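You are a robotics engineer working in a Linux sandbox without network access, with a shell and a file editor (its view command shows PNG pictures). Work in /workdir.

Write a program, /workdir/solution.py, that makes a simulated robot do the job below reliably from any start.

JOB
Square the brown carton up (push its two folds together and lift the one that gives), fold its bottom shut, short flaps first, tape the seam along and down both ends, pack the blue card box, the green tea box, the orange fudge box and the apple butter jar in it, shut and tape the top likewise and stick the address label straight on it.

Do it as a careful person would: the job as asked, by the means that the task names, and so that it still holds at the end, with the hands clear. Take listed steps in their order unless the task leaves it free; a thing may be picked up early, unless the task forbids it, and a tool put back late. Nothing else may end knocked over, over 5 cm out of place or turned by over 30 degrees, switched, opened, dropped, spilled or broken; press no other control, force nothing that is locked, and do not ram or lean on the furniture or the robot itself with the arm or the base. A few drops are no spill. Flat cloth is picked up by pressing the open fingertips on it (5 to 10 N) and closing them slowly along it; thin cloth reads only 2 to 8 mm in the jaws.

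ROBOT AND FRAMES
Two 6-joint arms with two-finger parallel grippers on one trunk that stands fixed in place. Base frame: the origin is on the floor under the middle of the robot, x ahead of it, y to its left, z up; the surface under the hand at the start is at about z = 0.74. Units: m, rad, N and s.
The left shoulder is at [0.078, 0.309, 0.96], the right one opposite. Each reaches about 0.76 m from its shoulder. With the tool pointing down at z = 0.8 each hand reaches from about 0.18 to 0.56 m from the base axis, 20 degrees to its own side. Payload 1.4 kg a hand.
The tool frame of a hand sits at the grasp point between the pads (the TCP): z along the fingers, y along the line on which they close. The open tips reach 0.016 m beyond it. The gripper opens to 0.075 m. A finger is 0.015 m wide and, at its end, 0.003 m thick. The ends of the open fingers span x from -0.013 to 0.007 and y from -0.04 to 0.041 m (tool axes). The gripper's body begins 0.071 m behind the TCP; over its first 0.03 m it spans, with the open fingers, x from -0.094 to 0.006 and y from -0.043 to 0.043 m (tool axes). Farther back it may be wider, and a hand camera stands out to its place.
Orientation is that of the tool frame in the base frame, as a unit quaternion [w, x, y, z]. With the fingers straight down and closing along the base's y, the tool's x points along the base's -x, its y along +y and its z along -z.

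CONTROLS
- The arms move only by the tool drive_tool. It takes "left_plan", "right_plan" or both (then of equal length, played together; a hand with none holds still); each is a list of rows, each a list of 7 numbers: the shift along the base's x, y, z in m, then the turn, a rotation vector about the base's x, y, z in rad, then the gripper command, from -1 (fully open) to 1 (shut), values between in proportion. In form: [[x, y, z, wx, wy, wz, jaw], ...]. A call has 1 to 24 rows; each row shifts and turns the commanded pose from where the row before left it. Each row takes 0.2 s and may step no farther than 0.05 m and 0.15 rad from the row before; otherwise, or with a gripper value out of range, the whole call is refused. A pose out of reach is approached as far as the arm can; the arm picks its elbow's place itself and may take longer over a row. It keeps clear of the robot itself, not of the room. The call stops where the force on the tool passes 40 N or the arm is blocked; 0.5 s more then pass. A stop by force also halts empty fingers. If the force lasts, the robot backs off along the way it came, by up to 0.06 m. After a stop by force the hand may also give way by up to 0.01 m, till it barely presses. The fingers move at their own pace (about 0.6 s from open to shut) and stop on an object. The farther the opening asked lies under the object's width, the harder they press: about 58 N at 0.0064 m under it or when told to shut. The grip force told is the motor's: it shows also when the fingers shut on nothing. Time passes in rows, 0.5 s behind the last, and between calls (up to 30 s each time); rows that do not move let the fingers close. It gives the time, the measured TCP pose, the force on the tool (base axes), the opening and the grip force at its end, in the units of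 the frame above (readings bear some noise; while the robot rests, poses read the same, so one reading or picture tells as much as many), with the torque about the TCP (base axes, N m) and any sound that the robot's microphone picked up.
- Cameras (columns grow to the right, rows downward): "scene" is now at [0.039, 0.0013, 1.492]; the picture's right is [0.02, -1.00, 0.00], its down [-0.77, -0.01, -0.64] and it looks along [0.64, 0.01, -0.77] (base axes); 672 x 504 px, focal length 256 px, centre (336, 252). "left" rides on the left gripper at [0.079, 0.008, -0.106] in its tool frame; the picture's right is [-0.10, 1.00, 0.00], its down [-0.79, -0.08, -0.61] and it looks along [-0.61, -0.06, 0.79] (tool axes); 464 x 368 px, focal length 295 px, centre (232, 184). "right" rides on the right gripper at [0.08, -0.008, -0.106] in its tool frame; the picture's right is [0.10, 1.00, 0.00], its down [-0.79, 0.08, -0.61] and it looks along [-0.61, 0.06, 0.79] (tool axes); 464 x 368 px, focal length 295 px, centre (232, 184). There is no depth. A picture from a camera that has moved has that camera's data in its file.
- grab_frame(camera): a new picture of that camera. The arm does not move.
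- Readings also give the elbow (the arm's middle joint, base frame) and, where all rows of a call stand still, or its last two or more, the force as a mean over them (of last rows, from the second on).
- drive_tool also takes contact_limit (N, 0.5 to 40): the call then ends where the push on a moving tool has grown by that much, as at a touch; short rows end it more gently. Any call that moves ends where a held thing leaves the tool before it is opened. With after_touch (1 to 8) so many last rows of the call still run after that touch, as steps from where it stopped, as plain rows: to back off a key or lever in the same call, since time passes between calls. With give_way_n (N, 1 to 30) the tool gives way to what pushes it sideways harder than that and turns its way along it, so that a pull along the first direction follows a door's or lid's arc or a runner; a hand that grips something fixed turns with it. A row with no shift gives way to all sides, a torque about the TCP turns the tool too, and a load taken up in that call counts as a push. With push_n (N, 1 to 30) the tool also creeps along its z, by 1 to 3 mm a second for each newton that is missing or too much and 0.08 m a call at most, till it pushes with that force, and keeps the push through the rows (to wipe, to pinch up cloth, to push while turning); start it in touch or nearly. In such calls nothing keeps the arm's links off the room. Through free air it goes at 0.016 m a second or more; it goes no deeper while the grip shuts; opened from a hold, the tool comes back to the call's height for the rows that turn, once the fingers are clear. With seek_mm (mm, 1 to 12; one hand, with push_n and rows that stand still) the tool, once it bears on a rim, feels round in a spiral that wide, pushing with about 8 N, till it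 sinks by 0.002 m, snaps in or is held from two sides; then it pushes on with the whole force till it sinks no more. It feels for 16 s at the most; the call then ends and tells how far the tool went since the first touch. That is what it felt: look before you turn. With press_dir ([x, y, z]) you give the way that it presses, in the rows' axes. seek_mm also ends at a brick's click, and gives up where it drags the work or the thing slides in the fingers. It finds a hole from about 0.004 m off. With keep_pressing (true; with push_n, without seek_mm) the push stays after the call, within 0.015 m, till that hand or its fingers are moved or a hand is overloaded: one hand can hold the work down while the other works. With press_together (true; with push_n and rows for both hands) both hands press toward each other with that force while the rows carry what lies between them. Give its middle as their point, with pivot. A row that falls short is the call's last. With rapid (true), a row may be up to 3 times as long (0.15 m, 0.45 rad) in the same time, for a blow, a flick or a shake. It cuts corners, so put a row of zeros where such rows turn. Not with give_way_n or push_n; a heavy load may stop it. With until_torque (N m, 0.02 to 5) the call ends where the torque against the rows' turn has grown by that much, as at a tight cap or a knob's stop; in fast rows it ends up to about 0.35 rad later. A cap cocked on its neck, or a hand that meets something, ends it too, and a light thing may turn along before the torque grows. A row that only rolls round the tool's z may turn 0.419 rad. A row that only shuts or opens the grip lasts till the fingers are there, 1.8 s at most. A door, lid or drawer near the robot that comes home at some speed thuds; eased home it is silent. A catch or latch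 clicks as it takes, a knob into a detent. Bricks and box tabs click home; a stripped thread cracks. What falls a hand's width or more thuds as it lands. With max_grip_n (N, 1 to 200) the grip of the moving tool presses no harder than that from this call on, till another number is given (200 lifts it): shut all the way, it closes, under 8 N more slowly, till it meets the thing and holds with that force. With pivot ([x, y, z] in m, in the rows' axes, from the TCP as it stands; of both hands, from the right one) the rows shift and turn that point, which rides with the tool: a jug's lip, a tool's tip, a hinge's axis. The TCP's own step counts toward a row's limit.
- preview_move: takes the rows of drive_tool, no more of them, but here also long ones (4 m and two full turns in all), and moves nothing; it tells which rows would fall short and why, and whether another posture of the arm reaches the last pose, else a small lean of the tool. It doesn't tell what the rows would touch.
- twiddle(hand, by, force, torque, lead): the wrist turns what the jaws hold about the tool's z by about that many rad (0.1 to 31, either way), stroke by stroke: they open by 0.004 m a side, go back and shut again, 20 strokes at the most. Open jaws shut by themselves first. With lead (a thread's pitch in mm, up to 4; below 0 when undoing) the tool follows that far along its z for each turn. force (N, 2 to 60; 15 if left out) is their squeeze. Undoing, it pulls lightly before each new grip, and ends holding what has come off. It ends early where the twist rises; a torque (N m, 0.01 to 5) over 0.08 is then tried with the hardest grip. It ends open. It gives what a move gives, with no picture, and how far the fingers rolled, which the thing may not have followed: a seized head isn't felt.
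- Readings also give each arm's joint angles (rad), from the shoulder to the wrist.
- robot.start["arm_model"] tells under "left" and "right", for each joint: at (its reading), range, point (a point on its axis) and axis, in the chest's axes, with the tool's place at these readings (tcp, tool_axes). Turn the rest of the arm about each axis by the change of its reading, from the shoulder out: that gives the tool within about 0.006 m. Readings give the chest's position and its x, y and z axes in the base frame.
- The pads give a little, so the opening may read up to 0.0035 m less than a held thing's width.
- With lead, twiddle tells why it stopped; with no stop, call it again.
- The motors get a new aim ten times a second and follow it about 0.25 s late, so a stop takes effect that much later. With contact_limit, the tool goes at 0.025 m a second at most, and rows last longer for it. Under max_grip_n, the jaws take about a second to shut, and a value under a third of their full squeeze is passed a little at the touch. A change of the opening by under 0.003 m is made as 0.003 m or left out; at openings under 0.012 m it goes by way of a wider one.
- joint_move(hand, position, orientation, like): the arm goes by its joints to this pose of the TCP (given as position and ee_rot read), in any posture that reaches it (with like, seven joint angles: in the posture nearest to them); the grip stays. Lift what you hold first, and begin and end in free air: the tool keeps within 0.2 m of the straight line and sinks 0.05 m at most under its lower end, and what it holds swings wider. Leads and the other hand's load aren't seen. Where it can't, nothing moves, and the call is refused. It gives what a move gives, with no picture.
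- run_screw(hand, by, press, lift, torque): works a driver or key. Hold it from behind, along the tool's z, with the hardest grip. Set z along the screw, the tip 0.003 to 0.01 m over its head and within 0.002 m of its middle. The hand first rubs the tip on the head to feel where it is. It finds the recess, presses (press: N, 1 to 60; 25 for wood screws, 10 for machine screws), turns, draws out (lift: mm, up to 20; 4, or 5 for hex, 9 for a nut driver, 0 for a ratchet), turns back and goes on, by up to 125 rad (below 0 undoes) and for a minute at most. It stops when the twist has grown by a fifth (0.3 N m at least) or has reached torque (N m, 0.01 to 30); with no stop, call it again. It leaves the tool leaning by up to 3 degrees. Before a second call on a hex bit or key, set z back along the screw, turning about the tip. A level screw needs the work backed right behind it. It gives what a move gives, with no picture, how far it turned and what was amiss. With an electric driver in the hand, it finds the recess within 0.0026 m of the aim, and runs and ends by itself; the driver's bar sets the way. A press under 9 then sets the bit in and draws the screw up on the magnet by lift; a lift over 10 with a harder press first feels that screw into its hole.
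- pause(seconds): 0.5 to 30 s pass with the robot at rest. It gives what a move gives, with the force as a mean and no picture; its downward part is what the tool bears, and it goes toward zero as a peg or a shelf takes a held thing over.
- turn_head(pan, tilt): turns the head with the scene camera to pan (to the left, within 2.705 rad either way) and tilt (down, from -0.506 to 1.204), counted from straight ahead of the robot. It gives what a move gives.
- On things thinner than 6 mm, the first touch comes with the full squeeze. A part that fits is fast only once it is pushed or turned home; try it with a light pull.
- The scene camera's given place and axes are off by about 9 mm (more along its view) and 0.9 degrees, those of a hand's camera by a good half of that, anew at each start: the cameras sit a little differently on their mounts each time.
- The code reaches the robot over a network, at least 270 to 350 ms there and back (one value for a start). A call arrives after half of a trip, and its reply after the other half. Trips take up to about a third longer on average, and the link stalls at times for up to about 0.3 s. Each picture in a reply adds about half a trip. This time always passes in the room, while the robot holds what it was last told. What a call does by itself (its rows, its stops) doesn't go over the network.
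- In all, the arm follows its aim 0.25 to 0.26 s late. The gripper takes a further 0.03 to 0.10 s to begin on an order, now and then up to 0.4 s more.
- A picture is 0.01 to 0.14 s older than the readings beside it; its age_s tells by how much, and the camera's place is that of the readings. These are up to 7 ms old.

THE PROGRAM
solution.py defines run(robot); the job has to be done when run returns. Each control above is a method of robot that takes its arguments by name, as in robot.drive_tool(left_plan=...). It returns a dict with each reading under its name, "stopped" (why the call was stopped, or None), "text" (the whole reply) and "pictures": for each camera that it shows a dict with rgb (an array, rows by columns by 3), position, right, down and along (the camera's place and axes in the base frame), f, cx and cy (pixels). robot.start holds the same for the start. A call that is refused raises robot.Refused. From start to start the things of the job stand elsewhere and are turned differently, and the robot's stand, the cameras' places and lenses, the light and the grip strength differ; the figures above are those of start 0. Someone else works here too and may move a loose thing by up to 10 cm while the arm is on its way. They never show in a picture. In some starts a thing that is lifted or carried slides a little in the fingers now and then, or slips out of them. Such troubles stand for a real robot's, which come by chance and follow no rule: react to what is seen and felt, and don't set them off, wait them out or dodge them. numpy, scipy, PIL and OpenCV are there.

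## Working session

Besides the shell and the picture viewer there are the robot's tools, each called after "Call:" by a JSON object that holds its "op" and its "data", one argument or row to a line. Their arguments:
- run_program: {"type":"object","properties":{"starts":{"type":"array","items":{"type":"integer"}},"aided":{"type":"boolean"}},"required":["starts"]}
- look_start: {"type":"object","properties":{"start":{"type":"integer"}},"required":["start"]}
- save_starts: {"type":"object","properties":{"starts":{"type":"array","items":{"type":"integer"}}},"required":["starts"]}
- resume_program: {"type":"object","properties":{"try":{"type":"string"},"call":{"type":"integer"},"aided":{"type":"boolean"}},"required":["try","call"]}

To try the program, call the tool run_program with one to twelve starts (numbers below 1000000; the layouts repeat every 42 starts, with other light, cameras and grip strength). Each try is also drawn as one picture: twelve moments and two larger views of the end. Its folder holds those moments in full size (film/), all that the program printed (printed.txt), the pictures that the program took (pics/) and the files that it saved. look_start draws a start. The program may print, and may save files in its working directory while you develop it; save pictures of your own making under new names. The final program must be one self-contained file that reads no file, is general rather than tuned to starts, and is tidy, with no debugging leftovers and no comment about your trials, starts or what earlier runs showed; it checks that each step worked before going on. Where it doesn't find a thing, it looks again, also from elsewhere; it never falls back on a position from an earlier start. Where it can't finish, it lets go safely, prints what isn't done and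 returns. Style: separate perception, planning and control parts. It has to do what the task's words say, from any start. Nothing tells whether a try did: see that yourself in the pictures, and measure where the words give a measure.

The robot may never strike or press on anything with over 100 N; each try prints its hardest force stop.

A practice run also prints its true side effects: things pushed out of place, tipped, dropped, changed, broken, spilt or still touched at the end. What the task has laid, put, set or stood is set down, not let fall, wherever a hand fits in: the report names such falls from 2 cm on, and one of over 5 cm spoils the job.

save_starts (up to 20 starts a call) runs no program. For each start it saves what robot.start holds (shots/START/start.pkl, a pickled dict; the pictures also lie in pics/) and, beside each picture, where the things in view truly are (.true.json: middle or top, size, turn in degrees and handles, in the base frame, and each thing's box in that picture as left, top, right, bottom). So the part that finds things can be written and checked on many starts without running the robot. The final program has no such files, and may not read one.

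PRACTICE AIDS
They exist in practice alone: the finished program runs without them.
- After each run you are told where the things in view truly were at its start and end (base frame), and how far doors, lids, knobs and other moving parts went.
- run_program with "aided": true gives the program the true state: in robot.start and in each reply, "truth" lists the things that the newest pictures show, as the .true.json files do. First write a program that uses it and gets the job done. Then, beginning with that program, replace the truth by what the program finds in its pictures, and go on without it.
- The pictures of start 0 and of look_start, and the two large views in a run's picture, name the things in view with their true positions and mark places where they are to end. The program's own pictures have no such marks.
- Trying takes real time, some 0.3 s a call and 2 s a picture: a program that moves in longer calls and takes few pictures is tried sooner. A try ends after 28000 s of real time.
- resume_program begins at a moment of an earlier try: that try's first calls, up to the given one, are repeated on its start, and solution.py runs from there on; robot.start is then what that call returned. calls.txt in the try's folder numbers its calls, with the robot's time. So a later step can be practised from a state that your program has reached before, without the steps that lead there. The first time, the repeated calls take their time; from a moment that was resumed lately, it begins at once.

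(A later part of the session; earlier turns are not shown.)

```bash
cd /workdir && cat src/hook.py e_job.py tp.py build.py
```

```text
import pickle,base64,zlib,time,io,traceback
np.set_printoptions(precision=1,suppress=True,linewidth=200)
CHECK=None; STOP=None; ORACLE=True; TRIES=1; TILT=''; PEEK=''; FINE=''; FIX=''
class Dev:
    def __init__(s,robot):
        s.robot=robot; s.start=robot.start; s.Refused=robot.Refused; s.n=CHECK[1] if CHECK else 0; s.log=[]; s.calls=[]; s.last=dict(robot.start); s.truth={}; s.note=''; s.checks={}; s.job=None
    def __getattr__(s,name):
        def f(**k):
            r=getattr(s.robot,name)(**k); s.n+=1; s.last.update(r)
            if 'out of reach' in r.get('text',''): print(r['text'][:330])
            if r.get('truth'): s.truth={t['name']:t for t in r['truth']}
            s.calls.append((s.n,name,{a:b for a,b in r.items() if a not in('pictures','truth','text')},s.note))
            if name=='grab_frame':
                d={a:b for a,b in s.last.items() if a not in('pictures','arm_model','text')}; p=dict(r['pictures'][k['camera']])
                p['rgb']=cv2.imencode('.png',p['rgb'])[1]; d.update(pic=p,camera=k['camera'],n=s.n,note=s.note)
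                if s.job: d['state']=dumps(dict(scene=s.job.eye.scene,unknowns=s.job.eye.calibration.unknowns,errors=[a.errors for a in ARMS],key=s.job.driver.key))
                s.log.append(d)
            return r
        return f
    def save(s):
        pickle.dump(s.log,open('log.pkl','wb')); pickle.dump(s.calls,open('calls.pkl','wb')); pickle.dump(s.checks,open('checks.pkl','wb'))
def dumps(obj):
    class P(pickle.Pickler):
        def persistent_id(s,o):
            if isinstance(o,Arm): return o.name.upper()
            if isinstance(o,Dev): return 'ROBOT'
            if isinstance(o,type) and globals().get(o.__name__) is o and o.__module__==Arm.__module__: return o.__name__
    f=io.BytesIO(); P(f).dump(obj); return zlib.compress(f.getvalue())
def loads(blob):
    class U(pickle.Unpickler):
        def persistent_load(s,k): return globals()[k]
    return U(io.BytesIO(zlib.decompress(blob))).load()
def true_carton(T,like):
    sides=['back','right','front','left'] if like.tail_shut else ['front','right','back','left']; lead,tail=('top','bottom') if like.tail_shut else ('bottom','top')
    now=lambda k:T.get('brown carton '+k,{}).get('now'); ch={}
    if now('left wall') is not None: sh=now('left wall')
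    elif now('back wall') is not None: sh=180-now('back wall')
    elif now('right wall') is not None: sh=now('right wall')
    else: sh=like.shear if not like.tail_shut else 90
    ch['shear']=180-sh if like.tail_shut else sh
    for k,s in zip(('near','right','far','left'),sides):
        if now(f'{s} {lead} flap') is not None: ch[k]=now(f'{s} {lead} flap')
    best=None
    for standing in(False,True):
        c=replace(like,standing=standing,**ch); o=replace(c,x=0,y=0,yaw=0); P=o.panels(); A=[];B=[]
        for i,s in enumerate(sides):
            hinge=P[4+i,:2].mean(0); wall=P[i]; ax=wall[3]-wall[0]; ax=ax/length(ax); top=wall[2:].mean(0)
            for k,p in((f'{s} {lead} flap',hinge),(f'{s} {tail} flap',top-ax*(.101-.004*(i%2))),(f'{s} wall',top-ax*.0505)):
                t=T.get('brown carton '+k)
                if t: A.append(p); B.append(t['pivot'] if 'flap' in k else t['centre'])
        w=P[sides.index('front')]; ax=(w[3]-w[0])/length(w[3]-w[0]); mid=w[2:].mean(0)-ax*.0505; u=(w[1]-w[0])/length(w[1]-w[0]); I=T.get('brown carton inside')
        if 'brown carton' in T: A.append(mid); B.append(T['brown carton']['centre'])
        if len(A)<4 and I:
            p=mid+.0817*np.cross(ax,u)+.045*ax*(-1 if like.tail_shut else 1); yaw=like.yaw+wrapped(I['yaw']+90-like.yaw,180)
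            for k in(-.1,.1): A.append(p+V(0,k,0)); B.append(I['top']+Rz(yaw)@V(0,k,0))
        elif len(A)==1:
            yaw=like.yaw+wrapped(T['brown carton']['yaw']+90-like.yaw,180); A=[mid+V(0,k,0) for k in(-.1,.1)]; B=[B[0]+Rz(yaw)@V(0,k,0) for k in(-.1,.1)]
        if len(A)<2: return None,9
        A,B=np.array(A),np.array(B); r=least_squares(lambda q:(Frame.level(*q,0).place(A)-B).ravel(),[like.x,like.y,like.yaw],x_scale=[1,1,300]); e=np.abs(r.fun).max()
        if best is None or e<best[1]: best=replace(c,x=r.x[0],y=r.x[1],yaw=r.x[2]),e
        if standing and len(A)>3:
            R=Rotation.align_vectors(B-B.mean(0),A-A.mean(0))[0].as_matrix(); foot=B.mean(0)+R@(V(-.083,0,TABLE_Z)-A.mean(0)); global TILT
            TILT='ypr %d,%d,%d'%tuple(Rotation.from_matrix(R).as_euler('ZYX',degrees=True))+' foot %d,%d,%d'%tuple((foot-TABLE_Z*UP)*1000)
    return best
def true_thing(T,like):
    if isinstance(like,Good) and like.name in T: t=T[like.name]; return replace(like,x=t['centre'][0],y=t['centre'][1],yaw=0 if like.round else t['yaw'])
    if isinstance(like,Gun) and 'red tape gun' in T: t=T['red tape gun']; c=V(*t['centre'])+Rz(t['yaw'])@V(.1405,-.0495,0); return Gun(c[0],c[1],t['yaw'])
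    if isinstance(like,Feeder) and 'address label' in T: t=T['address label']; c=V(*t['centre'])+Rz(t['yaw']+90)@V(.026,0,0); return Feeder(c[0],c[1],t['yaw']+90)
def brief(c): return '%.0f %.0f %.0f'%(c.x*1000,c.y*1000,c.yaw)+(' %s s%.0f [%.0f %.0f %.0f %.0f]'%('up' if c.standing else 'ly',c.shear,c.near,c.right,c.far,c.left) if isinstance(c,Carton) else '')
def diff(a,b): return 'none' if a is None else '%.0f,%.0f,%.0f'%((a.x-b.x)*1000,(a.y-b.y)*1000,wrapped(a.yaw-b.yaw,180))
class DevEye(Eye):
    def thing(s,thing,view=None):
        try: seen=Eye.thing(s,thing,view)
        except Setback: seen=None
        t=true_thing(ROBOT.truth,thing)
        if t and (seen is None or seen.apart(t)>.006 or abs(wrapped(seen.yaw-t.yaw,180))>4 and not getattr(t,'round',0)): print(' ~',thing.name[:5],diff(seen,t))
        if seen is None and not(ORACLE and t): raise Setback('not seen')
        return t if ORACLE and t else seen
    def carton(s,shapes,view=None,**free):
        try: seen=Eye.carton(s,shapes,view,**free)
        except Setback: seen=None
        t,e=true_carton(ROBOT.truth,replace(shapes[0],shear=seen.shear) if seen and free else shapes[0])
        if t: print(' C',brief(t),'res%.0f'%(e*1000) if e>.004 else '','~',diff(seen,t),'s%.0f'%seen.shear if seen and free else '')
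        if seen is None and not(ORACLE and t): raise Setback('not seen')
        if ORACLE and t:
            like=seen if seen and seen.standing==t.standing else shapes[0]
            s.scene.carton=replace(like,x=t.x,y=t.y,yaw=t.yaw,standing=t.standing,shear=t.shear if free else like.shear)
        return s.scene.carton
    def confirm(s,thing,arm=None):
        try: Eye.confirm(s,thing,arm); moved=False
        except Setback: moved=True
        t,e=true_carton(ROBOT.truth,thing) if isinstance(thing,Carton) else (true_thing(ROBOT.truth,thing),0)
        if moved or t and t.apart(thing)>.006: print(' c',ROBOT.n,thing.name[:6],'MOVED' if moved else '',diff(t,thing),'res%.0f'%(e*1000) if e>.004 else '')
        if (moved if not(ORACLE and t) else t.apart(thing)>.014): raise Setback('moved')
    def gun_grasp(s,before):
        g=Eye.gun_grasp(s,before); print(' grasp',(g.origin-GUN_GRASP.origin)[0]*1000//1,np.degrees(turn_between(GUN_GRASP.axes,g.axes)[1])//1); return g
def peek(d,tag,arms):
    ROBOT.grab_frame(camera='scene'); S=ROBOT.job.scene; t,e=true_carton(ROBOT.truth,S.carton); W=S.carton.frame.axes
    o=' '.join(a.name[0]+str(np.int32(np.round(W.T@d.error(a)*1000))).replace(' ',',').replace(',,',',').replace(',,',',').replace('[,','[') for a in arms)
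    print('  ',ROBOT.n,tag,o,(brief(t) if e<.012 else TILT) if t else '','res%.0f'%(e*1000) if t and .012>e>.004 else '',*extra(d),*d.heard[-1:]); 
def extra(d):
    T=ROBOT.truth; S=ROBOT.job.scene; rim=S.carton.rim
    if d.load[RIGHT] and 'red tape gun' in T and d.key[RIGHT].spot[0]>.1:
        t=T['red tape gun']; G=d.pose(RIGHT).axes@GUN_GRASP.axes.T; v=V(*t['centre'])-t['handles'][0]; a=G@V(.0935,.017,0); G=turn_of(np.cross(a,v)/length(a)/length(v))@G
        c=true_carton(T,S.carton)[0]; rim=c.rim if c else rim; p=rim.local(V(*t['centre'])+G@V(.1405,-.0495,0))
        yield 'roller %d,%d,%d'%tuple(p*1000)+' off %d,%d,%d'%tuple(1000*rim.axes.T@(rim.place(p)-d.where(RIGHT,d.key[RIGHT].spot)))
    if ROBOT.note.startswith('pack'):
        t=T.get(ROBOT.note[9:])
        if t: yield 'good %d,%d,%d'%tuple(1000*S.carton.frame.local(V(*t['centre'])))+' y%d t%d'%(wrapped(t['yaw']-S.carton.yaw-90,180),t['tilt'])
    if ROBOT.note.startswith('stick') and 'address label' in T:
        t=T['address label']; yield 'label %d,%d,%d'%tuple(1000*rim.local(V(*t['centre'])))+' y%d t%d'%(wrapped(t['yaw']-S.carton.yaw,180),t['tilt'])
def on(names): return any(ROBOT.note.startswith(k) for k in names.split(',') if k)
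_follow,_command=Driver.follow,Driver.command
def follow(s,*paths,**k):
    import sys
    line=sys._getframe(1); s.inside=True
    try: _follow(s,*paths,**k)
    finally:
        s.inside=False
        if on(PEEK) and line.f_code.co_name!='relax': peek(s,([n for n,v in line.f_locals.items() if v is paths[0]]+['.'])[0],[p.arm for p in paths])
def command(s,paths,**k):
    _command(s,paths,**k)
    if on(FINE) and getattr(s,'inside',0): peek(s,'-',[p.arm for p in paths])
Driver.follow,Driver.command=follow,command
class DevJob(Job):
    def attempt(s,name,step):
        if s.skip and name!=s.skip: return True
        s.skip=None; ROBOT.note=name; s.driver.reading.pop('pictures',0); s.driver.reading.pop('truth',0); s.driver.reading.pop('arm_model',0)
        ROBOT.checks[name]=(ROBOT.n,dumps((s,[a.errors for a in ARMS])))
        if name==STOP: raise KeyboardInterrupt
        print('#',name,ROBOT.n,'%.0fs'%ROBOT.last['time']); s.TRIES=TRIES
        return Job.attempt(s,name,step)
    def recover(s):
        if TRIES>1: Job.recover(s)
def run(robot):
    global ROBOT
    ROBOT=Dev(robot)
    if CHECK:
        job,errors=loads(base64.b64decode(CHECK[2])); job.skip=CHECK[0]
        for k,v in vars(DevJob(ROBOT)).items(): job.__dict__.setdefault(k,v)
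        for k,v in vars(DevEye(job.driver)).items(): job.eye.__dict__.setdefault(k,v)
        exec(FIX)
        for a,e in zip(ARMS,errors): a.errors=e
    else:
        job=DevJob(ROBOT); job.skip=None; job.eye=DevEye(job.driver)
    ROBOT.job=job
    try: job.run()
    except KeyboardInterrupt: pass
    except Exception: print(traceback.format_exc()[-900:])
    ROBOT.save()
"""tp.py RUN n0 n1 : the model's roller in the rim frame over calls"""
import sys,core
from dv import *
from core import *
d=sorted(glob.glob('/workdir/runs/%s*'%sys.argv[1]))[-1]; C=pickle.load(open(d+'/calls.pkl','rb')); L=next(logs(sys.argv[1]))[1]
n0,n1=map(int,sys.argv[2:4]); e=[e for e in L if e['n']>=n0][0]; v,S=view_of(e); key=loads(e['state'])['key'][RIGHT]; rim=true_carton(e['T'],S.carton)[0].rim
for n,name,r,*x in C:
    if n0<=n<=n1 and 'left_position' in r:
        p,R=RIGHT.chain(joints(r,RIGHT))[:2]; g=rim.axes.T@R@GUN_GRASP.axes.T[:,0]
        print(n,'%.1f'%r['time'],np.int32(1000*rim.local(p+R@key.spot)),'el %.0f'%np.degrees(np.arctan2(-g[2],-g[1])),'F',np.int32(rim.axes.T@r['right_force']),r.get('heard') or '')
"""build.py [dev_file [RUN STEP] [NAME=value ..]] : solution.py = src parts (+ dev hook, + checkpoint of an earlier run)"""
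import sys,glob,base64,pickle
code=''.join(open(f).read() for f in sorted(glob.glob('/workdir/src/[0-9]*.py')))
open('/workdir/core.py','w').write(code+'\n\n'+open('/workdir/src/hook.py').read())
sets=[a for a in sys.argv[1:] if '=' in a]; args=[a for a in sys.argv[1:] if '=' not in a]
if args:
    code+='\n\n'+open('/workdir/src/hook.py').read()+open(args[0]).read()+'\n'+'\n'.join(sets)+'\n'
    if len(args)>1:
        d=sorted(glob.glob('/workdir/runs/%s*'%args[1]))[-1]; C=pickle.load(open(d+'/checks.pkl','rb'))
        name,=[k for k in C if k.startswith(args[2])]
        n,blob=C[name]; code+='\nCHECK=(%r,%d,%r)\n'%(name,n,base64.b64encode(blob).decode()); print('resume',d.split('/')[-1],'call',n,len(blob))
open('/workdir/solution.py','w').write(code); compile(code,'s','exec')
```

```bash
cd /workdir && cat s3.py | head -90; ls runs | tail -30; python tp.py 070 240 310 2>&1 | head -90
```

```text
def gunR(s,el):
    e=np.radians(el); z=V(0,0,1); u=-(np.cos(e)*s+np.sin(e)*z); v=-np.sin(e)*s+np.cos(e)*z; return np.c_[u,v,np.cross(u,v)]
GP=V(-.197,.0325,-.004); GR=Ry(-8)@Rz(180)@DOWN
def gun_t(p,R,jaw=1): return (p+R@GP,R@GR,jaw)
ROLLER=-GR.T@GP
def gun_truth(b):
    for t in b.r['truth']:
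        if 'tape' in t['name']: print('  ',{k:v for k,v in t.items() if k not in('box','foot_top_z')})
def look(b,h,at,d,R):
    o=V(.08,0,-.106); al=V(-.61,0,.79)
    b.go(h,V(*at)-R@(o+al*d),R,quiet=1); return b.pic(h)
def pick_gun(b,hp,yaw):
    p=V(*hp)+Rz(yaw)@V(.034,0,0); R=Rz(24)@GR
    b.go(Rr,p+[0,0,.12],Rz(110)@Ry(-8)@Rz(180)@DOWN,-1,quiet=1)
    b.go(Rr,p+[0,0,.08],R,-1); b.fine(Rr,(p+[0,0,-.004],R,-1)); b.grip(Rr,1); b.show(Rr); b.grip(Rr,-.3); b.grip(Rr,1)
    b.pic('scene'); gun_truth(b)
    b.go(Rr,p+[0,0,.10],R,step=.015); b.pic('scene'); gun_truth(b)

GLOAD=(4.5,GR.T@(V(-.155,.05,0)-GP))
def roller(b): return b.p(Rr)+b.R(Rr)@ROLLER
def hold_flaps(b,c,W,y=.06):
    R=W@Rx(-48)@Rz(-90)@DOWN; j=-.45
    b.go(L,*T(c+W@V(0,y+.06,.10),R,j),quiet=1); b.go(L,*T(c+W@V(0,y,.05),R,j),quiet=1)
    b.rows({L:b.path(L,[b.ff(L,T(c+W@V(0,y,z),R,j),[0,0,-F]) for z,F in((.03,3),(.015,9),(.002,17))],step=.006)}); b.show(L)
def gmove(b,c,W,pts,**kw):
    s=W[:,1]
    b.rows({Rr:b.path(Rr,[b.ff(Rr,gun_t(c+W@V(0,y,z),gunR(s,el)),W@V(0,fy,fz),at=ROLLER) for y,z,el,fy,fz in pts],**{'step':.008,'astep':.05,**kw})})
    u=W.T@(b.R(Rr)@GR.T)[:,0]
    print('%.0fs roller'%b.r['time'],np.round(W.T@(roller(b)-c)*1000).astype(int),'want',pts[-1][:3],'el %.0f'%np.degrees(np.arctan2(-u[2],-u[1])),'F',np.round(W.T@b.F(Rr),1))
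def turn(b,to,yaw):
    c,W=stand_pose(b); y0=np.degrees(np.arctan2(W[1,0],W[0,0])); RR={L:Ry(-15)@Rx(-50)@DOWN,Rr:Ry(-15)@Rx(50)@DOWN}
    def hands(c,W,d,z,F=0): return [b.ff(h,T(c+W@V(0,sg*(.1135+d),z),RR[h],1),W@V(0,-sg*F,0)) for h,sg in((L,1),(Rr,-1))]
    b.go2(*hands(c,W,.05,.06)); b.go2(*hands(c,W,.02,-.06)); b.go2(*hands(c,W,0,-.06,3),step=.008)
    c=V(*to,c[2]); b.go2(*hands(c,Rz(yaw),.002,-.06,3),step=.005); b.go2(*hands(c,Rz(yaw),.03,-.05)); b.go2(*hands(c,Rz(yaw),.06,.08)); box_pose(b)
def true_roller(b):
    t=[t for t in b.r['truth'] if t['name']=='red tape gun'][0]; G=b.R(Rr)@GR.T
    d=V(*t['centre'])-t['handles'][0]; a=G@V(.0935,.017,0); G=rotv(np.cross(a,d)/np.linalg.norm(a)/np.linalg.norm(d))@G
    return V(*t['centre'])+G@V(.1405,-.0495,0),G
def rep(b,pic=True):
    cc,W=stand_pose(b); p,G=true_roller(b); u=W.T@G[:,0]
    print('   true',np.round(W.T@(p-cc)*1000).astype(int),'el %.0f'%np.degrees(np.arctan2(-u[2],-u[1])),'w',np.round(W.T@G[:,2],2))
    ex=[t for t in b.r['truth'] if 'tape' in t['name'] and 'gun' not in t['name']]
    if ex: print(ex)
    return p-roller(b)
def gfollow(b,c,W,pts,X,every=2,seg=.008):
    """pts: y,z,el,normal angle (0=+y,-90=down),force"""
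    P=[]
    for a,e in zip(pts,pts[1:]):
        a,e=V(*a),V(*e); n=int(max(np.linalg.norm((e-a)[:2])/seg,abs(e[2]-a[2])/3))+1; P+=[a+(e-a)*k/n for k in range(1,n+1)]
    for i in range(0,len(P),every):
        rows=[]
        for y,z,el,na,F in P[i:i+every]:
            n=W@V(0,np.cos(np.radians(na)),np.sin(np.radians(na))); p=c+W@V(0,y,z)
            rows.append(b.ff(Rr,gun_t(p,gunR(W[:,1],el)),n*F+X,at=ROLLER))
        b.rows({Rr:b.path(Rr,rows,step=.04)})
        e=p-roller(b)
        if F>0: e-=n*(e@n)
        K=b.stiff(Rr,ROLLER)
        if F>0:
            B=np.c_[W[:,0],np.cross(W[:,0],n)]; Kt=B.T@K@B; X=X+.6*B@Kt@B.T@e
        else: X=X+.6*K@e
        X*=min(1,6/np.linalg.norm(X))
    print('%.0fs roller'%b.r['time'],np.round(W.T@(roller(b)-c)*1000).astype(int),'want',pts[-1][:3],'X',np.round(W.T@X,1))
    return X
def gfollow(b,c,W,pts,X,every=2,seg=.007,log=False):
    """pts: y,z,el,normal angle (0=+y,-90=down),force"""
    P=[]
    for a,e in zip(pts,pts[1:]):
        a,e=V(*a),V(*e); n=int(max(np.linalg.norm((e-a)[:2])/seg,abs(e[2]-a[2])/3,abs(e[4]-a[4])/1.5))+1; P+=[a+(e-a)*k/n for k in range(1,n+1)]
    for i in range(0,len(P),every):
        rows=[]
        for y,z,el,na,F in P[i:i+every]:
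            n=W@V(0,np.cos(np.radians(na)),np.sin(np.radians(na))); p=c+W@V(0,y,z)
            if F>0: p=p+n*np.clip((roller(b)-p)@n,-.015,.015); X=X-n*(X@n)
            rows.append(b.ff(Rr,gun_t(p,gunR(W[:,1],el)),n*F+X,at=ROLLER))
        r=b.rows({Rr:b.path(Rr,rows,step=.04)})
        e=p-roller(b); K=b.stiff(Rr,ROLLER)
        if F>0:
            B=np.c_[W[:,0],np.cross(W[:,0],n)]; X=X+.6*B@np.linalg.solve(B.T@np.linalg.inv(K)@B,B.T@e)
        else: X=X+.6*K@e
        X*=min(1,5/np.linalg.norm(X))
        if log: print(np.round(W.T@(roller(b)-c)*1000).astype(int)[1:],'%.0f'%el,r.get('heard') or '',end='; ')
    print('%.0fs roller'%b.r['time'],np.round(W.T@(roller(b)-c)*1000).astype(int),'X',np.round(W.T@X,1))
    return X
def turn(b,to,yaw):
    c,W=stand_pose(b); y0=np.degrees(np.arctan2(W[1,0],W[0,0]))
    def hands(c,y,d,z,F=0):
        W=Rz(y); return [b.ff(h,T(c+W@V(0,sg*(.1135+d),z),Rz(y*.6)@Ry(-15)@Rx(-50*sg)@DOWN,1),W@V(0,-sg*F,0)) for h,sg in((L,1),(Rr,-1))]
    b.go2(*hands(c,y0,.05,.06)); b.go2(*hands(c,y0,.02,-.06)); b.go2(*hands(c,y0,0,-.06,3),step=.008)
    e=V(*to,c[2]); P=[hands(c+(e-c)*k,y0+(yaw-y0)*k,.002,-.06,3) for k in np.linspace(0,1,25)[1:]]
054_start29
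054_start32
054_start36
054_start41
054_start6
054_start7
055_start17
055_start22
055_start36
055_start6
056_start12
056_start17
056_start22
056_start29
056_start32
056_start36
057_start17
058_start19
059_start19
060_start19
061_start19
062_start19
063_start19
064_start19
065_start19
066_start19
067_start19
068_start19
069_start19
070_start19
240 506.8 [-310 -379 -156] el -2 F [ 0 -3  0] 
241 507.9 [-310 -379 -156] el -1 F [0 0 0] 
242 509.8 [-310 -374  -61] el -0 F [ 0  1 -5] 
244 517.1 [ -75 -313  191] el 142 F [ 4 -8  0] 
245 521.6 [   5 -203  223] el 92 F [ 2 -2 -3] 
247 523.8 [   4 -198  198] el 92 F [ 2 -4  0] 
248 525.5 [   3 -197  164] el 92 F [ 4 -4 -2] 
249 527.0 [   5 -187  132] el 92 F [ 4 -5 -1] 
250 528.3 [   4 -169  133] el 92 F [ 1 -2 -2] 
253 530.6 [   3 -159  133] el 94 F [ 3 -9 -1] 
254 531.9 [   4 -149  145] el 93 F [ 0 -4 -6] 
255 533.2 [   2 -147  162] el 92 F [ 1 -8 -4] rip
256 534.4 [   2 -146  175] el 92 F [ 0 -5 -7] 
257 535.6 [   3 -144  188] el 92 F [-1 -4 -6] rip
259 537.4 [   4 -135  200] el 95 F [-3  1 -6] 
260 538.7 [   0 -160  208] el 94 F [ 0  0 -4] 
261 539.9 [   2 -166  212] el 90 F [ 0 -1 -3] 
262 541.2 [   0 -159  196] el 91 F [ 1  0 -2] 
263 542.2 [   0 -156  189] el 92 F [ 1 -4  0] 
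265 544.0 [   3 -143  199] el 90 F [ 1 -3 -1] 
266 545.3 [   5 -119  200] el 91 F [ 2 -2  0] 
267 546.5 [   5 -104  200] el 91 F [ 0 -1  0] 
268 547.8 [  4 -91 201] el 91 F [-1 -1 -2] 
269 549.1 [  4 -78 200] el 91 F [ 3 -3  2] 
270 550.3 [  4 -62 201] el 90 F [ 1 -1  0] 
272 553.3 [  4 -62 201] el 90 F [ 1  0 -2] snap, rip
273 555.0 [  4 -62 201] el 90 F [ 1  0 -1] 
275 559.4 [  4 -62 201] el 90 F [ 0  0 -1] 
276 563.0 [  4 -62 201] el 91 F [ 0  0 -1] 
278 564.8 [  4 -37 202] el 87 F [ 2 -1  0] 
279 566.2 [  3 -10 203] el 83 F [-2 -1 -2] 
280 567.5 [  3  15 204] el 79 F [ 3 -2  2] 
281 568.8 [  4  40 203] el 76 F [ 1 -1 -1] 
282 570.0 [  3  66 201] el 72 F [2 0 1] 
283 571.3 [  3  93 198] el 68 F [0 0 0] 
284 572.5 [  3 118 195] el 65 F [1 0 1] 
285 573.9 [  3 143 191] el 61 F [ 0  0 -4] snap
286 575.1 [  3 168 186] el 57 F [-2 -3 -2] 
287 576.1 [  2 182 184] el 55 F [ 0  0 -1] 
289 577.9 [  3 193 184] el 55 F [-2 -2 -4] 
290 579.2 [  3 205 194] el 55 F [-4 -4 -7] 
291 580.4 [  3 215 198] el 55 F [-2 -2 -5] 
292 581.6 [  4 216 182] el 56 F [ 0  0 -2] 
293 582.9 [  2 211 170] el 54 F [ 0  2 -1] 
294 584.0 [  3 205 177] el 54 F [0 3 0] rip
296 585.7 [  3 185 172] el 49 F [0 0 2] rip
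297 587.0 [  5 163 171] el 50 F [0 1 5] rip
298 588.2 [  6 161 169] el 49 F [-1  1  8] 
299 589.4 [  7 160 168] el 49 F [-2  2  6] 
301 591.4 [  8 158 173] el 49 F [-2 -2 -4] 
302 597.1 [  4 -62 250] el 84 F [-1  2 -2] snap
303 599.0 [   3 -157  249] el 92 F [ 0  1 -2] 
305 602.0 [   3 -157  249] el 92 F [ 0  0 -4] 
306 603.2 [   3 -157  249] el 92 F [ 0  0 -3] 
308 610.9 [-143 -344  116] el 169 F [ 0 -1 -4] 
309 616.1 [-312 -377 -136] el 4 F [ 0  2 -2] 
310 617.6 [-310 -379 -146] el -1 F [ 0  4 -2] 
```

```bash
cd /workdir && cat runs/070_start19/printed.txt; cat runs/049*/printed.txt | tail -70
```

```text
# tape the bottom 230 485s
 C 449 -129 38 up s92 [90 90 90 90]  ~ -6,1,-0 
 c 235 tape g  -0,-8,0 
   239 take r[-1,0,0] 449 -129 38 up s92 [90 90 90 90] 
   243 lift r[0,-2,4] 449 -129 38 up s92 [90 90 90 90] 
 grasp 5.0 -3.0
   251 approach r[0,0,1] 449 -129 38 up s92 [90 90 90 90]  roller 7,-136,-52 off 6,-7,3
   258 wall r[0,-22,1] ypr 37,0,-3 foot 382,-179,6  roller 6,-126,2 off 5,-12,3 rip
   264 corner r[10,8,14] 448 -129 38 up s92 [90 90 90 90]  roller -2,-127,1 off 6,-8,2 rip
   271 first r[-1,-1,4] 448 -129 38 up s92 [90 90 90 90]  roller 9,-38,13 off 7,-9,3 rip
   274 . l[1,1,3] 448 -129 38 up s92 [90 90 90 90]  roller 9,-38,13 off 7,-9,3 snap, rip
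   277 press l[1,-2,5] 448 -129 38 up s92 [90 90 90 90]  roller 8,-34,14 off 7,-6,4 snap, rip
   288 second r[0,0,5] 448 -129 38 up s92 [90 90 90 90]  roller 7,95,14 off 7,-4,6 snap
   295 over r[-1,8,-13] 448 -129 38 up s92 [90 90 90 90]  roller 11,110,15 off 10,-7,10 rip
   300 down r[-14,68,-59] 448 -129 38 up s92 [90 90 90 90]  roller 23,53,16 off 9,-5,12 rip
   304 leave r[0,0,0] 448 -129 38 up s92 [90 90 90 90]  roller 8,-124,64 off 6,-4,4 snap
   307 . l[0,0,2] 448 -129 38 up s92 [90 90 90 90]  roller 10,-124,64 off 8,-4,4 snap
   311 . r[0,3,-6] 448 -129 38 up s92 [90 90 90 90]  snap
   313 . r[-3,3,-4] 448 -129 38 up s92 [90 90 90 90]  snap
   317 . r[1,-1,6] 448 -129 38 up s92 [90 90 90 90]  snap
 C 450 -131 38 up s90 [90 90 90 90]  ~ -6,3,-1 
   BOX [ 407 -154  871] top [-0. -0. -1.] left [-0.59  0.81  0.  ] 9 bbf=90 fbf=90 lbf=96 lw=90 rbf=97
   BOX [ 407 -154  871] top [-0. -0. -1.] left [-0.59  0.81  0.  ] 9 bbf=90 fbf=90 lbf=96 lw=90 rbf=97
   true [  -2 -155  -46] el 94 w [-1.    0.03  0.01]
(np.float64(0.016145187956742857), 0.49, (0.06, 0.05, 0), 45, 45, 240)
[-143  -49] ; [-133  -53] ; [-123  -55] ; [-121  -55] ; [-120  -52] ; [-120  -36] rip; [-120  -21] ; [-120   -9] rip; [-119    2] ; X [-0.1 -0.  -0.1]
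   BOX [ 407 -154  871] top [-0.  0. -1.] left [-0.59  0.81  0.  ] 9 bbf=90 fbf=90 lbf=96 lw=90 rbf=97
   true [   1 -126    1] el 95 w [-1.    0.02 -0.  ]
[-96  14] rip; [-88  18] ; [-103   23] ; [-107   21] ; [-108   14] ; [-116    9] ; X [ 1.2 -0.1 -0. ]
   BOX [ 407 -154  871] top [-0. -0. -1.] left [-0.59  0.81  0.  ] 8 bbf=90 fbf=90 lbf=96 lw=90
   true [  -1 -121    7] el 93 w [-1.    0.05  0.02]
[-114    9] ; [-111   11] ; [-54  15] rip; [-43  15] rip; [-37  16] ; [-28  16] rip; X [-0.2 -0.3 -0. ]
   BOX [ 407 -154  871] top [-0. -0. -1.] left [-0.59  0.81  0.  ] 8 bbf=90 fbf=90 lbf=96 lw=90
   true [ -4 -38  14] el 92 w [-1.    0.04  0.03]
318s l tip [420 -65 923] err [  9 -35 100] 16.7deg push [ -0.2  -3.4 -21.8] g0.0
[-14  17] ; [-1 18] rip; [12 19] ; [26 19] rip; [38 18] rip; [52 17] ; [67 16] rip; [82 14] ; [94 12] rip; [100  11] ; X [ 1.9 -1.5 -0. ]
   BOX [ 405 -154  871] top [-0.  0. -1.] left [-0.59  0.81  0.  ] 7 bbf=90 fbf=90 lbf=96 lw=90
   true [ 2 74 14] el 53 w [-1.    0.04 -0.01]
[110  11] rip; [125  11] ; [137  12] ; [142   7] ; [152  -2] ; [149  -9] rip; [148 -16] ; [147 -26] rip;   SND snap
[146 -27] snap; [147 -28] ; X [-1.9 -0.  -2.7]
   BOX [ 405 -154  871] top [-0. -0. -1.] left [-0.59  0.81 -0.  ] 7 bbf=90 fbf=90 lbf=96 lw=90
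   true [ 10 126 -24] el 56 w [-1.    0.04 -0.05]
```

```bash
cd /workdir && cat ed.py && cat > /tmp/e.py <<'EOF'
from ed import *
sub('70',"""            directions = np.array(across)
""","""            directions = np.array(across)
            self.bias[arm] = self.bias[arm] - normal * (self.bias[arm] @ normal)
""")
sub('70',"""    def settle(self,""",'''    def felt(self, arm):
        """How far off its path a pressing hand has met the surface; it goes on from there."""
        give, self.give[arm] = self.give[arm], NIL
        self.key[arm] = self.key[arm].shifted(give)
        return give

    def settle(self,''')
between('60',"""                  phase((-wall, -0.055, 0, 4.5, 0), (-wall, 0, 0, 4.5, 0)),""","""                  phase((wall + 0.012, -0.02, 1""",
"""                  phase((-wall, -0.055, 0, 4.5, 0), (-wall, -0.008, 0, 4.5, 0), (-wall, -0.008, 0, 1.5, 0)),
                  phase((-wall - 0.003, -0.008, 0, 0, 0), (-wall - 0.003, 0.012, 0, 0, 0), (-0.118, 0.022, 0, 0, 0),
                        (-0.104, 0.022, 0, 0, 0)),
                  phase((-0.104, 0.014, 0, 0, 6), (-0.03, 0.014, 0.05, 0, 6)),
                  phase((0.09, 0.014, 1, 0, 6), (0.103, 0.014, 1, 0, 6), (0.103, 0.014, 1, 0, 1.5)),
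                  phase((0.103, 0.018, 1, 0, 0), (0.125, 0.018, 1, 0, 0), (wall + 0.009, 0.005, 1, 0, 0),
                        (wall + 0.009, -0.011, 1, 0, 0)),
                  phase((wall, -0.011, 1, -4.5, 0), (wall, -0.055, 1, -4.5, 0)),
""")
sub('60',"gun = plan.paths[3] + plan.paths[4] + plan.paths[6]","gun = plan.paths[3][-1:] + plan.paths[4][:1] + plan.paths[6][-1:]")
between('80',"""        for path, pressing in ((wall, True)""","""        driver.relax(RIGHT)
        driver.follow(leave, step=0.015)
        driver.relax(LEFT)
        driver.follow(press[:1]""","""        driver.follow(wall, step=0.007, every=2, press=[RIGHT])
        felt = driver.felt(RIGHT)
        driver.follow(corner.shifted(felt), step=0.007, every=2, steer=[RIGHT])
        driver.follow(first.shifted(felt), step=0.007, every=2, press=[RIGHT])
        self.holding = False
        driver.relax(LEFT)
        driver.back_off(LEFT)
        driver.travel(press, self.room(gun))
        driver.follow(press, step=0.008)
        driver.follow(second.shifted(felt), step=0.007, every=2, press=[RIGHT])
        felt = felt + driver.felt(RIGHT)
        driver.follow(over.shifted(felt), step=0.007, every=2, steer=[RIGHT])
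        driver.follow(down.shifted(felt), step=0.007, every=2, press=[RIGHT])
""")
EOF
python /tmp/e.py 2>&1 || (cp /tmp/e.py e_tmp.py && python e_tmp.py); sed -n '/def tape/,/self.look()/p' src/80_job.py
cat > tp.py <<'EOF'
"""tp.py RUN n0 n1 : the model's roller in the rim frame over calls"""
import sys,core
from dv import *
from core import *
d=sorted(glob.glob('/workdir/runs/%s*'%sys.argv[1]))[-1]; C=pickle.load(open(d+'/calls.pkl','rb')); L=next(logs(sys.argv[1]))[1]
n0,n1=map(int,sys.argv[2:4]); e=[e for e in L if e['n']>=n0][0]; v,S=view_of(e); rim=S.carton.rim
spot=[k for k in (loads(e['state'])['key'][RIGHT].spot for e in L if e['n']>=n0) if k[0]>.1][1]
for n,name,r,*x in C:
    if n0<=n<=n1 and 'left_position' in r:
        p,R=RIGHT.chain(joints(r,RIGHT))[:2]
        print('%d:%d,%d'%(n,*(1000*rim.local(p+R@spot))[1:]),r.get('heard') or '',end='; ')
EOF
python build.py e_job.py 068 "tape the b" "PEEK='tape'" "STOP='lay it on its side'" TRIES=1 "FIX='job.holding=True'"
```

```text
def sub(f,a,b,n=1):
    f='/workdir/'+f if '/' in f or f.endswith('.py') else __import__('glob').glob('/workdir/src/%s_*.py'%f)[0]
    s=open(f).read(); assert s.count(a)>=1,(f,a); assert n!=1 or s.count(a)==1,('many',f,a); open(f,'w').write(s.replace(a,b))
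def between(f,a,b,new):
    """replace from the start of a up to (not including) b"""
    f='/workdir/'+f if '/' in f or f.endswith('.py') else __import__('glob').glob('/workdir/src/%s_*.py'%f)[0]
    s=open(f).read(); assert s.count(a)==1,(f,a,s.count(a)); i=s.index(a); j=s.index(b,i+1) if b else len(s); open(f,'w').write(s[:i]+new+s[j:])
    def tape(self):
        driver, scene = self.driver, self.scene
        if not self.holding:
            self.hold_flaps()
        self.park(RIGHT)
        view = self.eye.view()
        carton, gun = self.eye.carton([scene.carton], view), self.eye.thing(scene.gun, view)
        scene.gun = gun
        take, lift = plan_gun_lift(gun, self.room(gun))
        room = self.room(gun, carton)
        showing = plan_taping(carton, GUN_GRASP, room).paths[0]
        self.pick_up(gun, take, lift, Gun.HANDLE, 200)
        driver.travel(showing, self.room(gun))
        approach, wall, corner, first, second, over, down, leave, press = plan_taping(carton, self.eye.gun_grasp(view), room)
        driver.follow(approach, step=0.012, every=3, steer=[RIGHT])
        self.eye.confirm(carton)
        driver.follow(wall, step=0.007, every=2, press=[RIGHT])
        felt = driver.felt(RIGHT)
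        driver.follow(corner.shifted(felt), step=0.007, every=2, steer=[RIGHT])
        driver.follow(first.shifted(felt), step=0.007, every=2, press=[RIGHT])
        self.holding = False
        driver.relax(LEFT)
        driver.back_off(LEFT)
        driver.travel(press, self.room(gun))
        driver.follow(press, step=0.008)
        driver.follow(second.shifted(felt), step=0.007, every=2, press=[RIGHT])
        felt = felt + driver.felt(RIGHT)
        driver.follow(over.shifted(felt), step=0.007, every=2, steer=[RIGHT])
        driver.follow(down.shifted(felt), step=0.007, every=2, press=[RIGHT])
        driver.relax(RIGHT)
        driver.follow(leave, step=0.015)
        driver.relax(LEFT)
        driver.follow(press[:1].shifted(NIL))
        self.put_down(RIGHT, without=[gun])
        self.look()
resume 068_start19 call 230 88632
```

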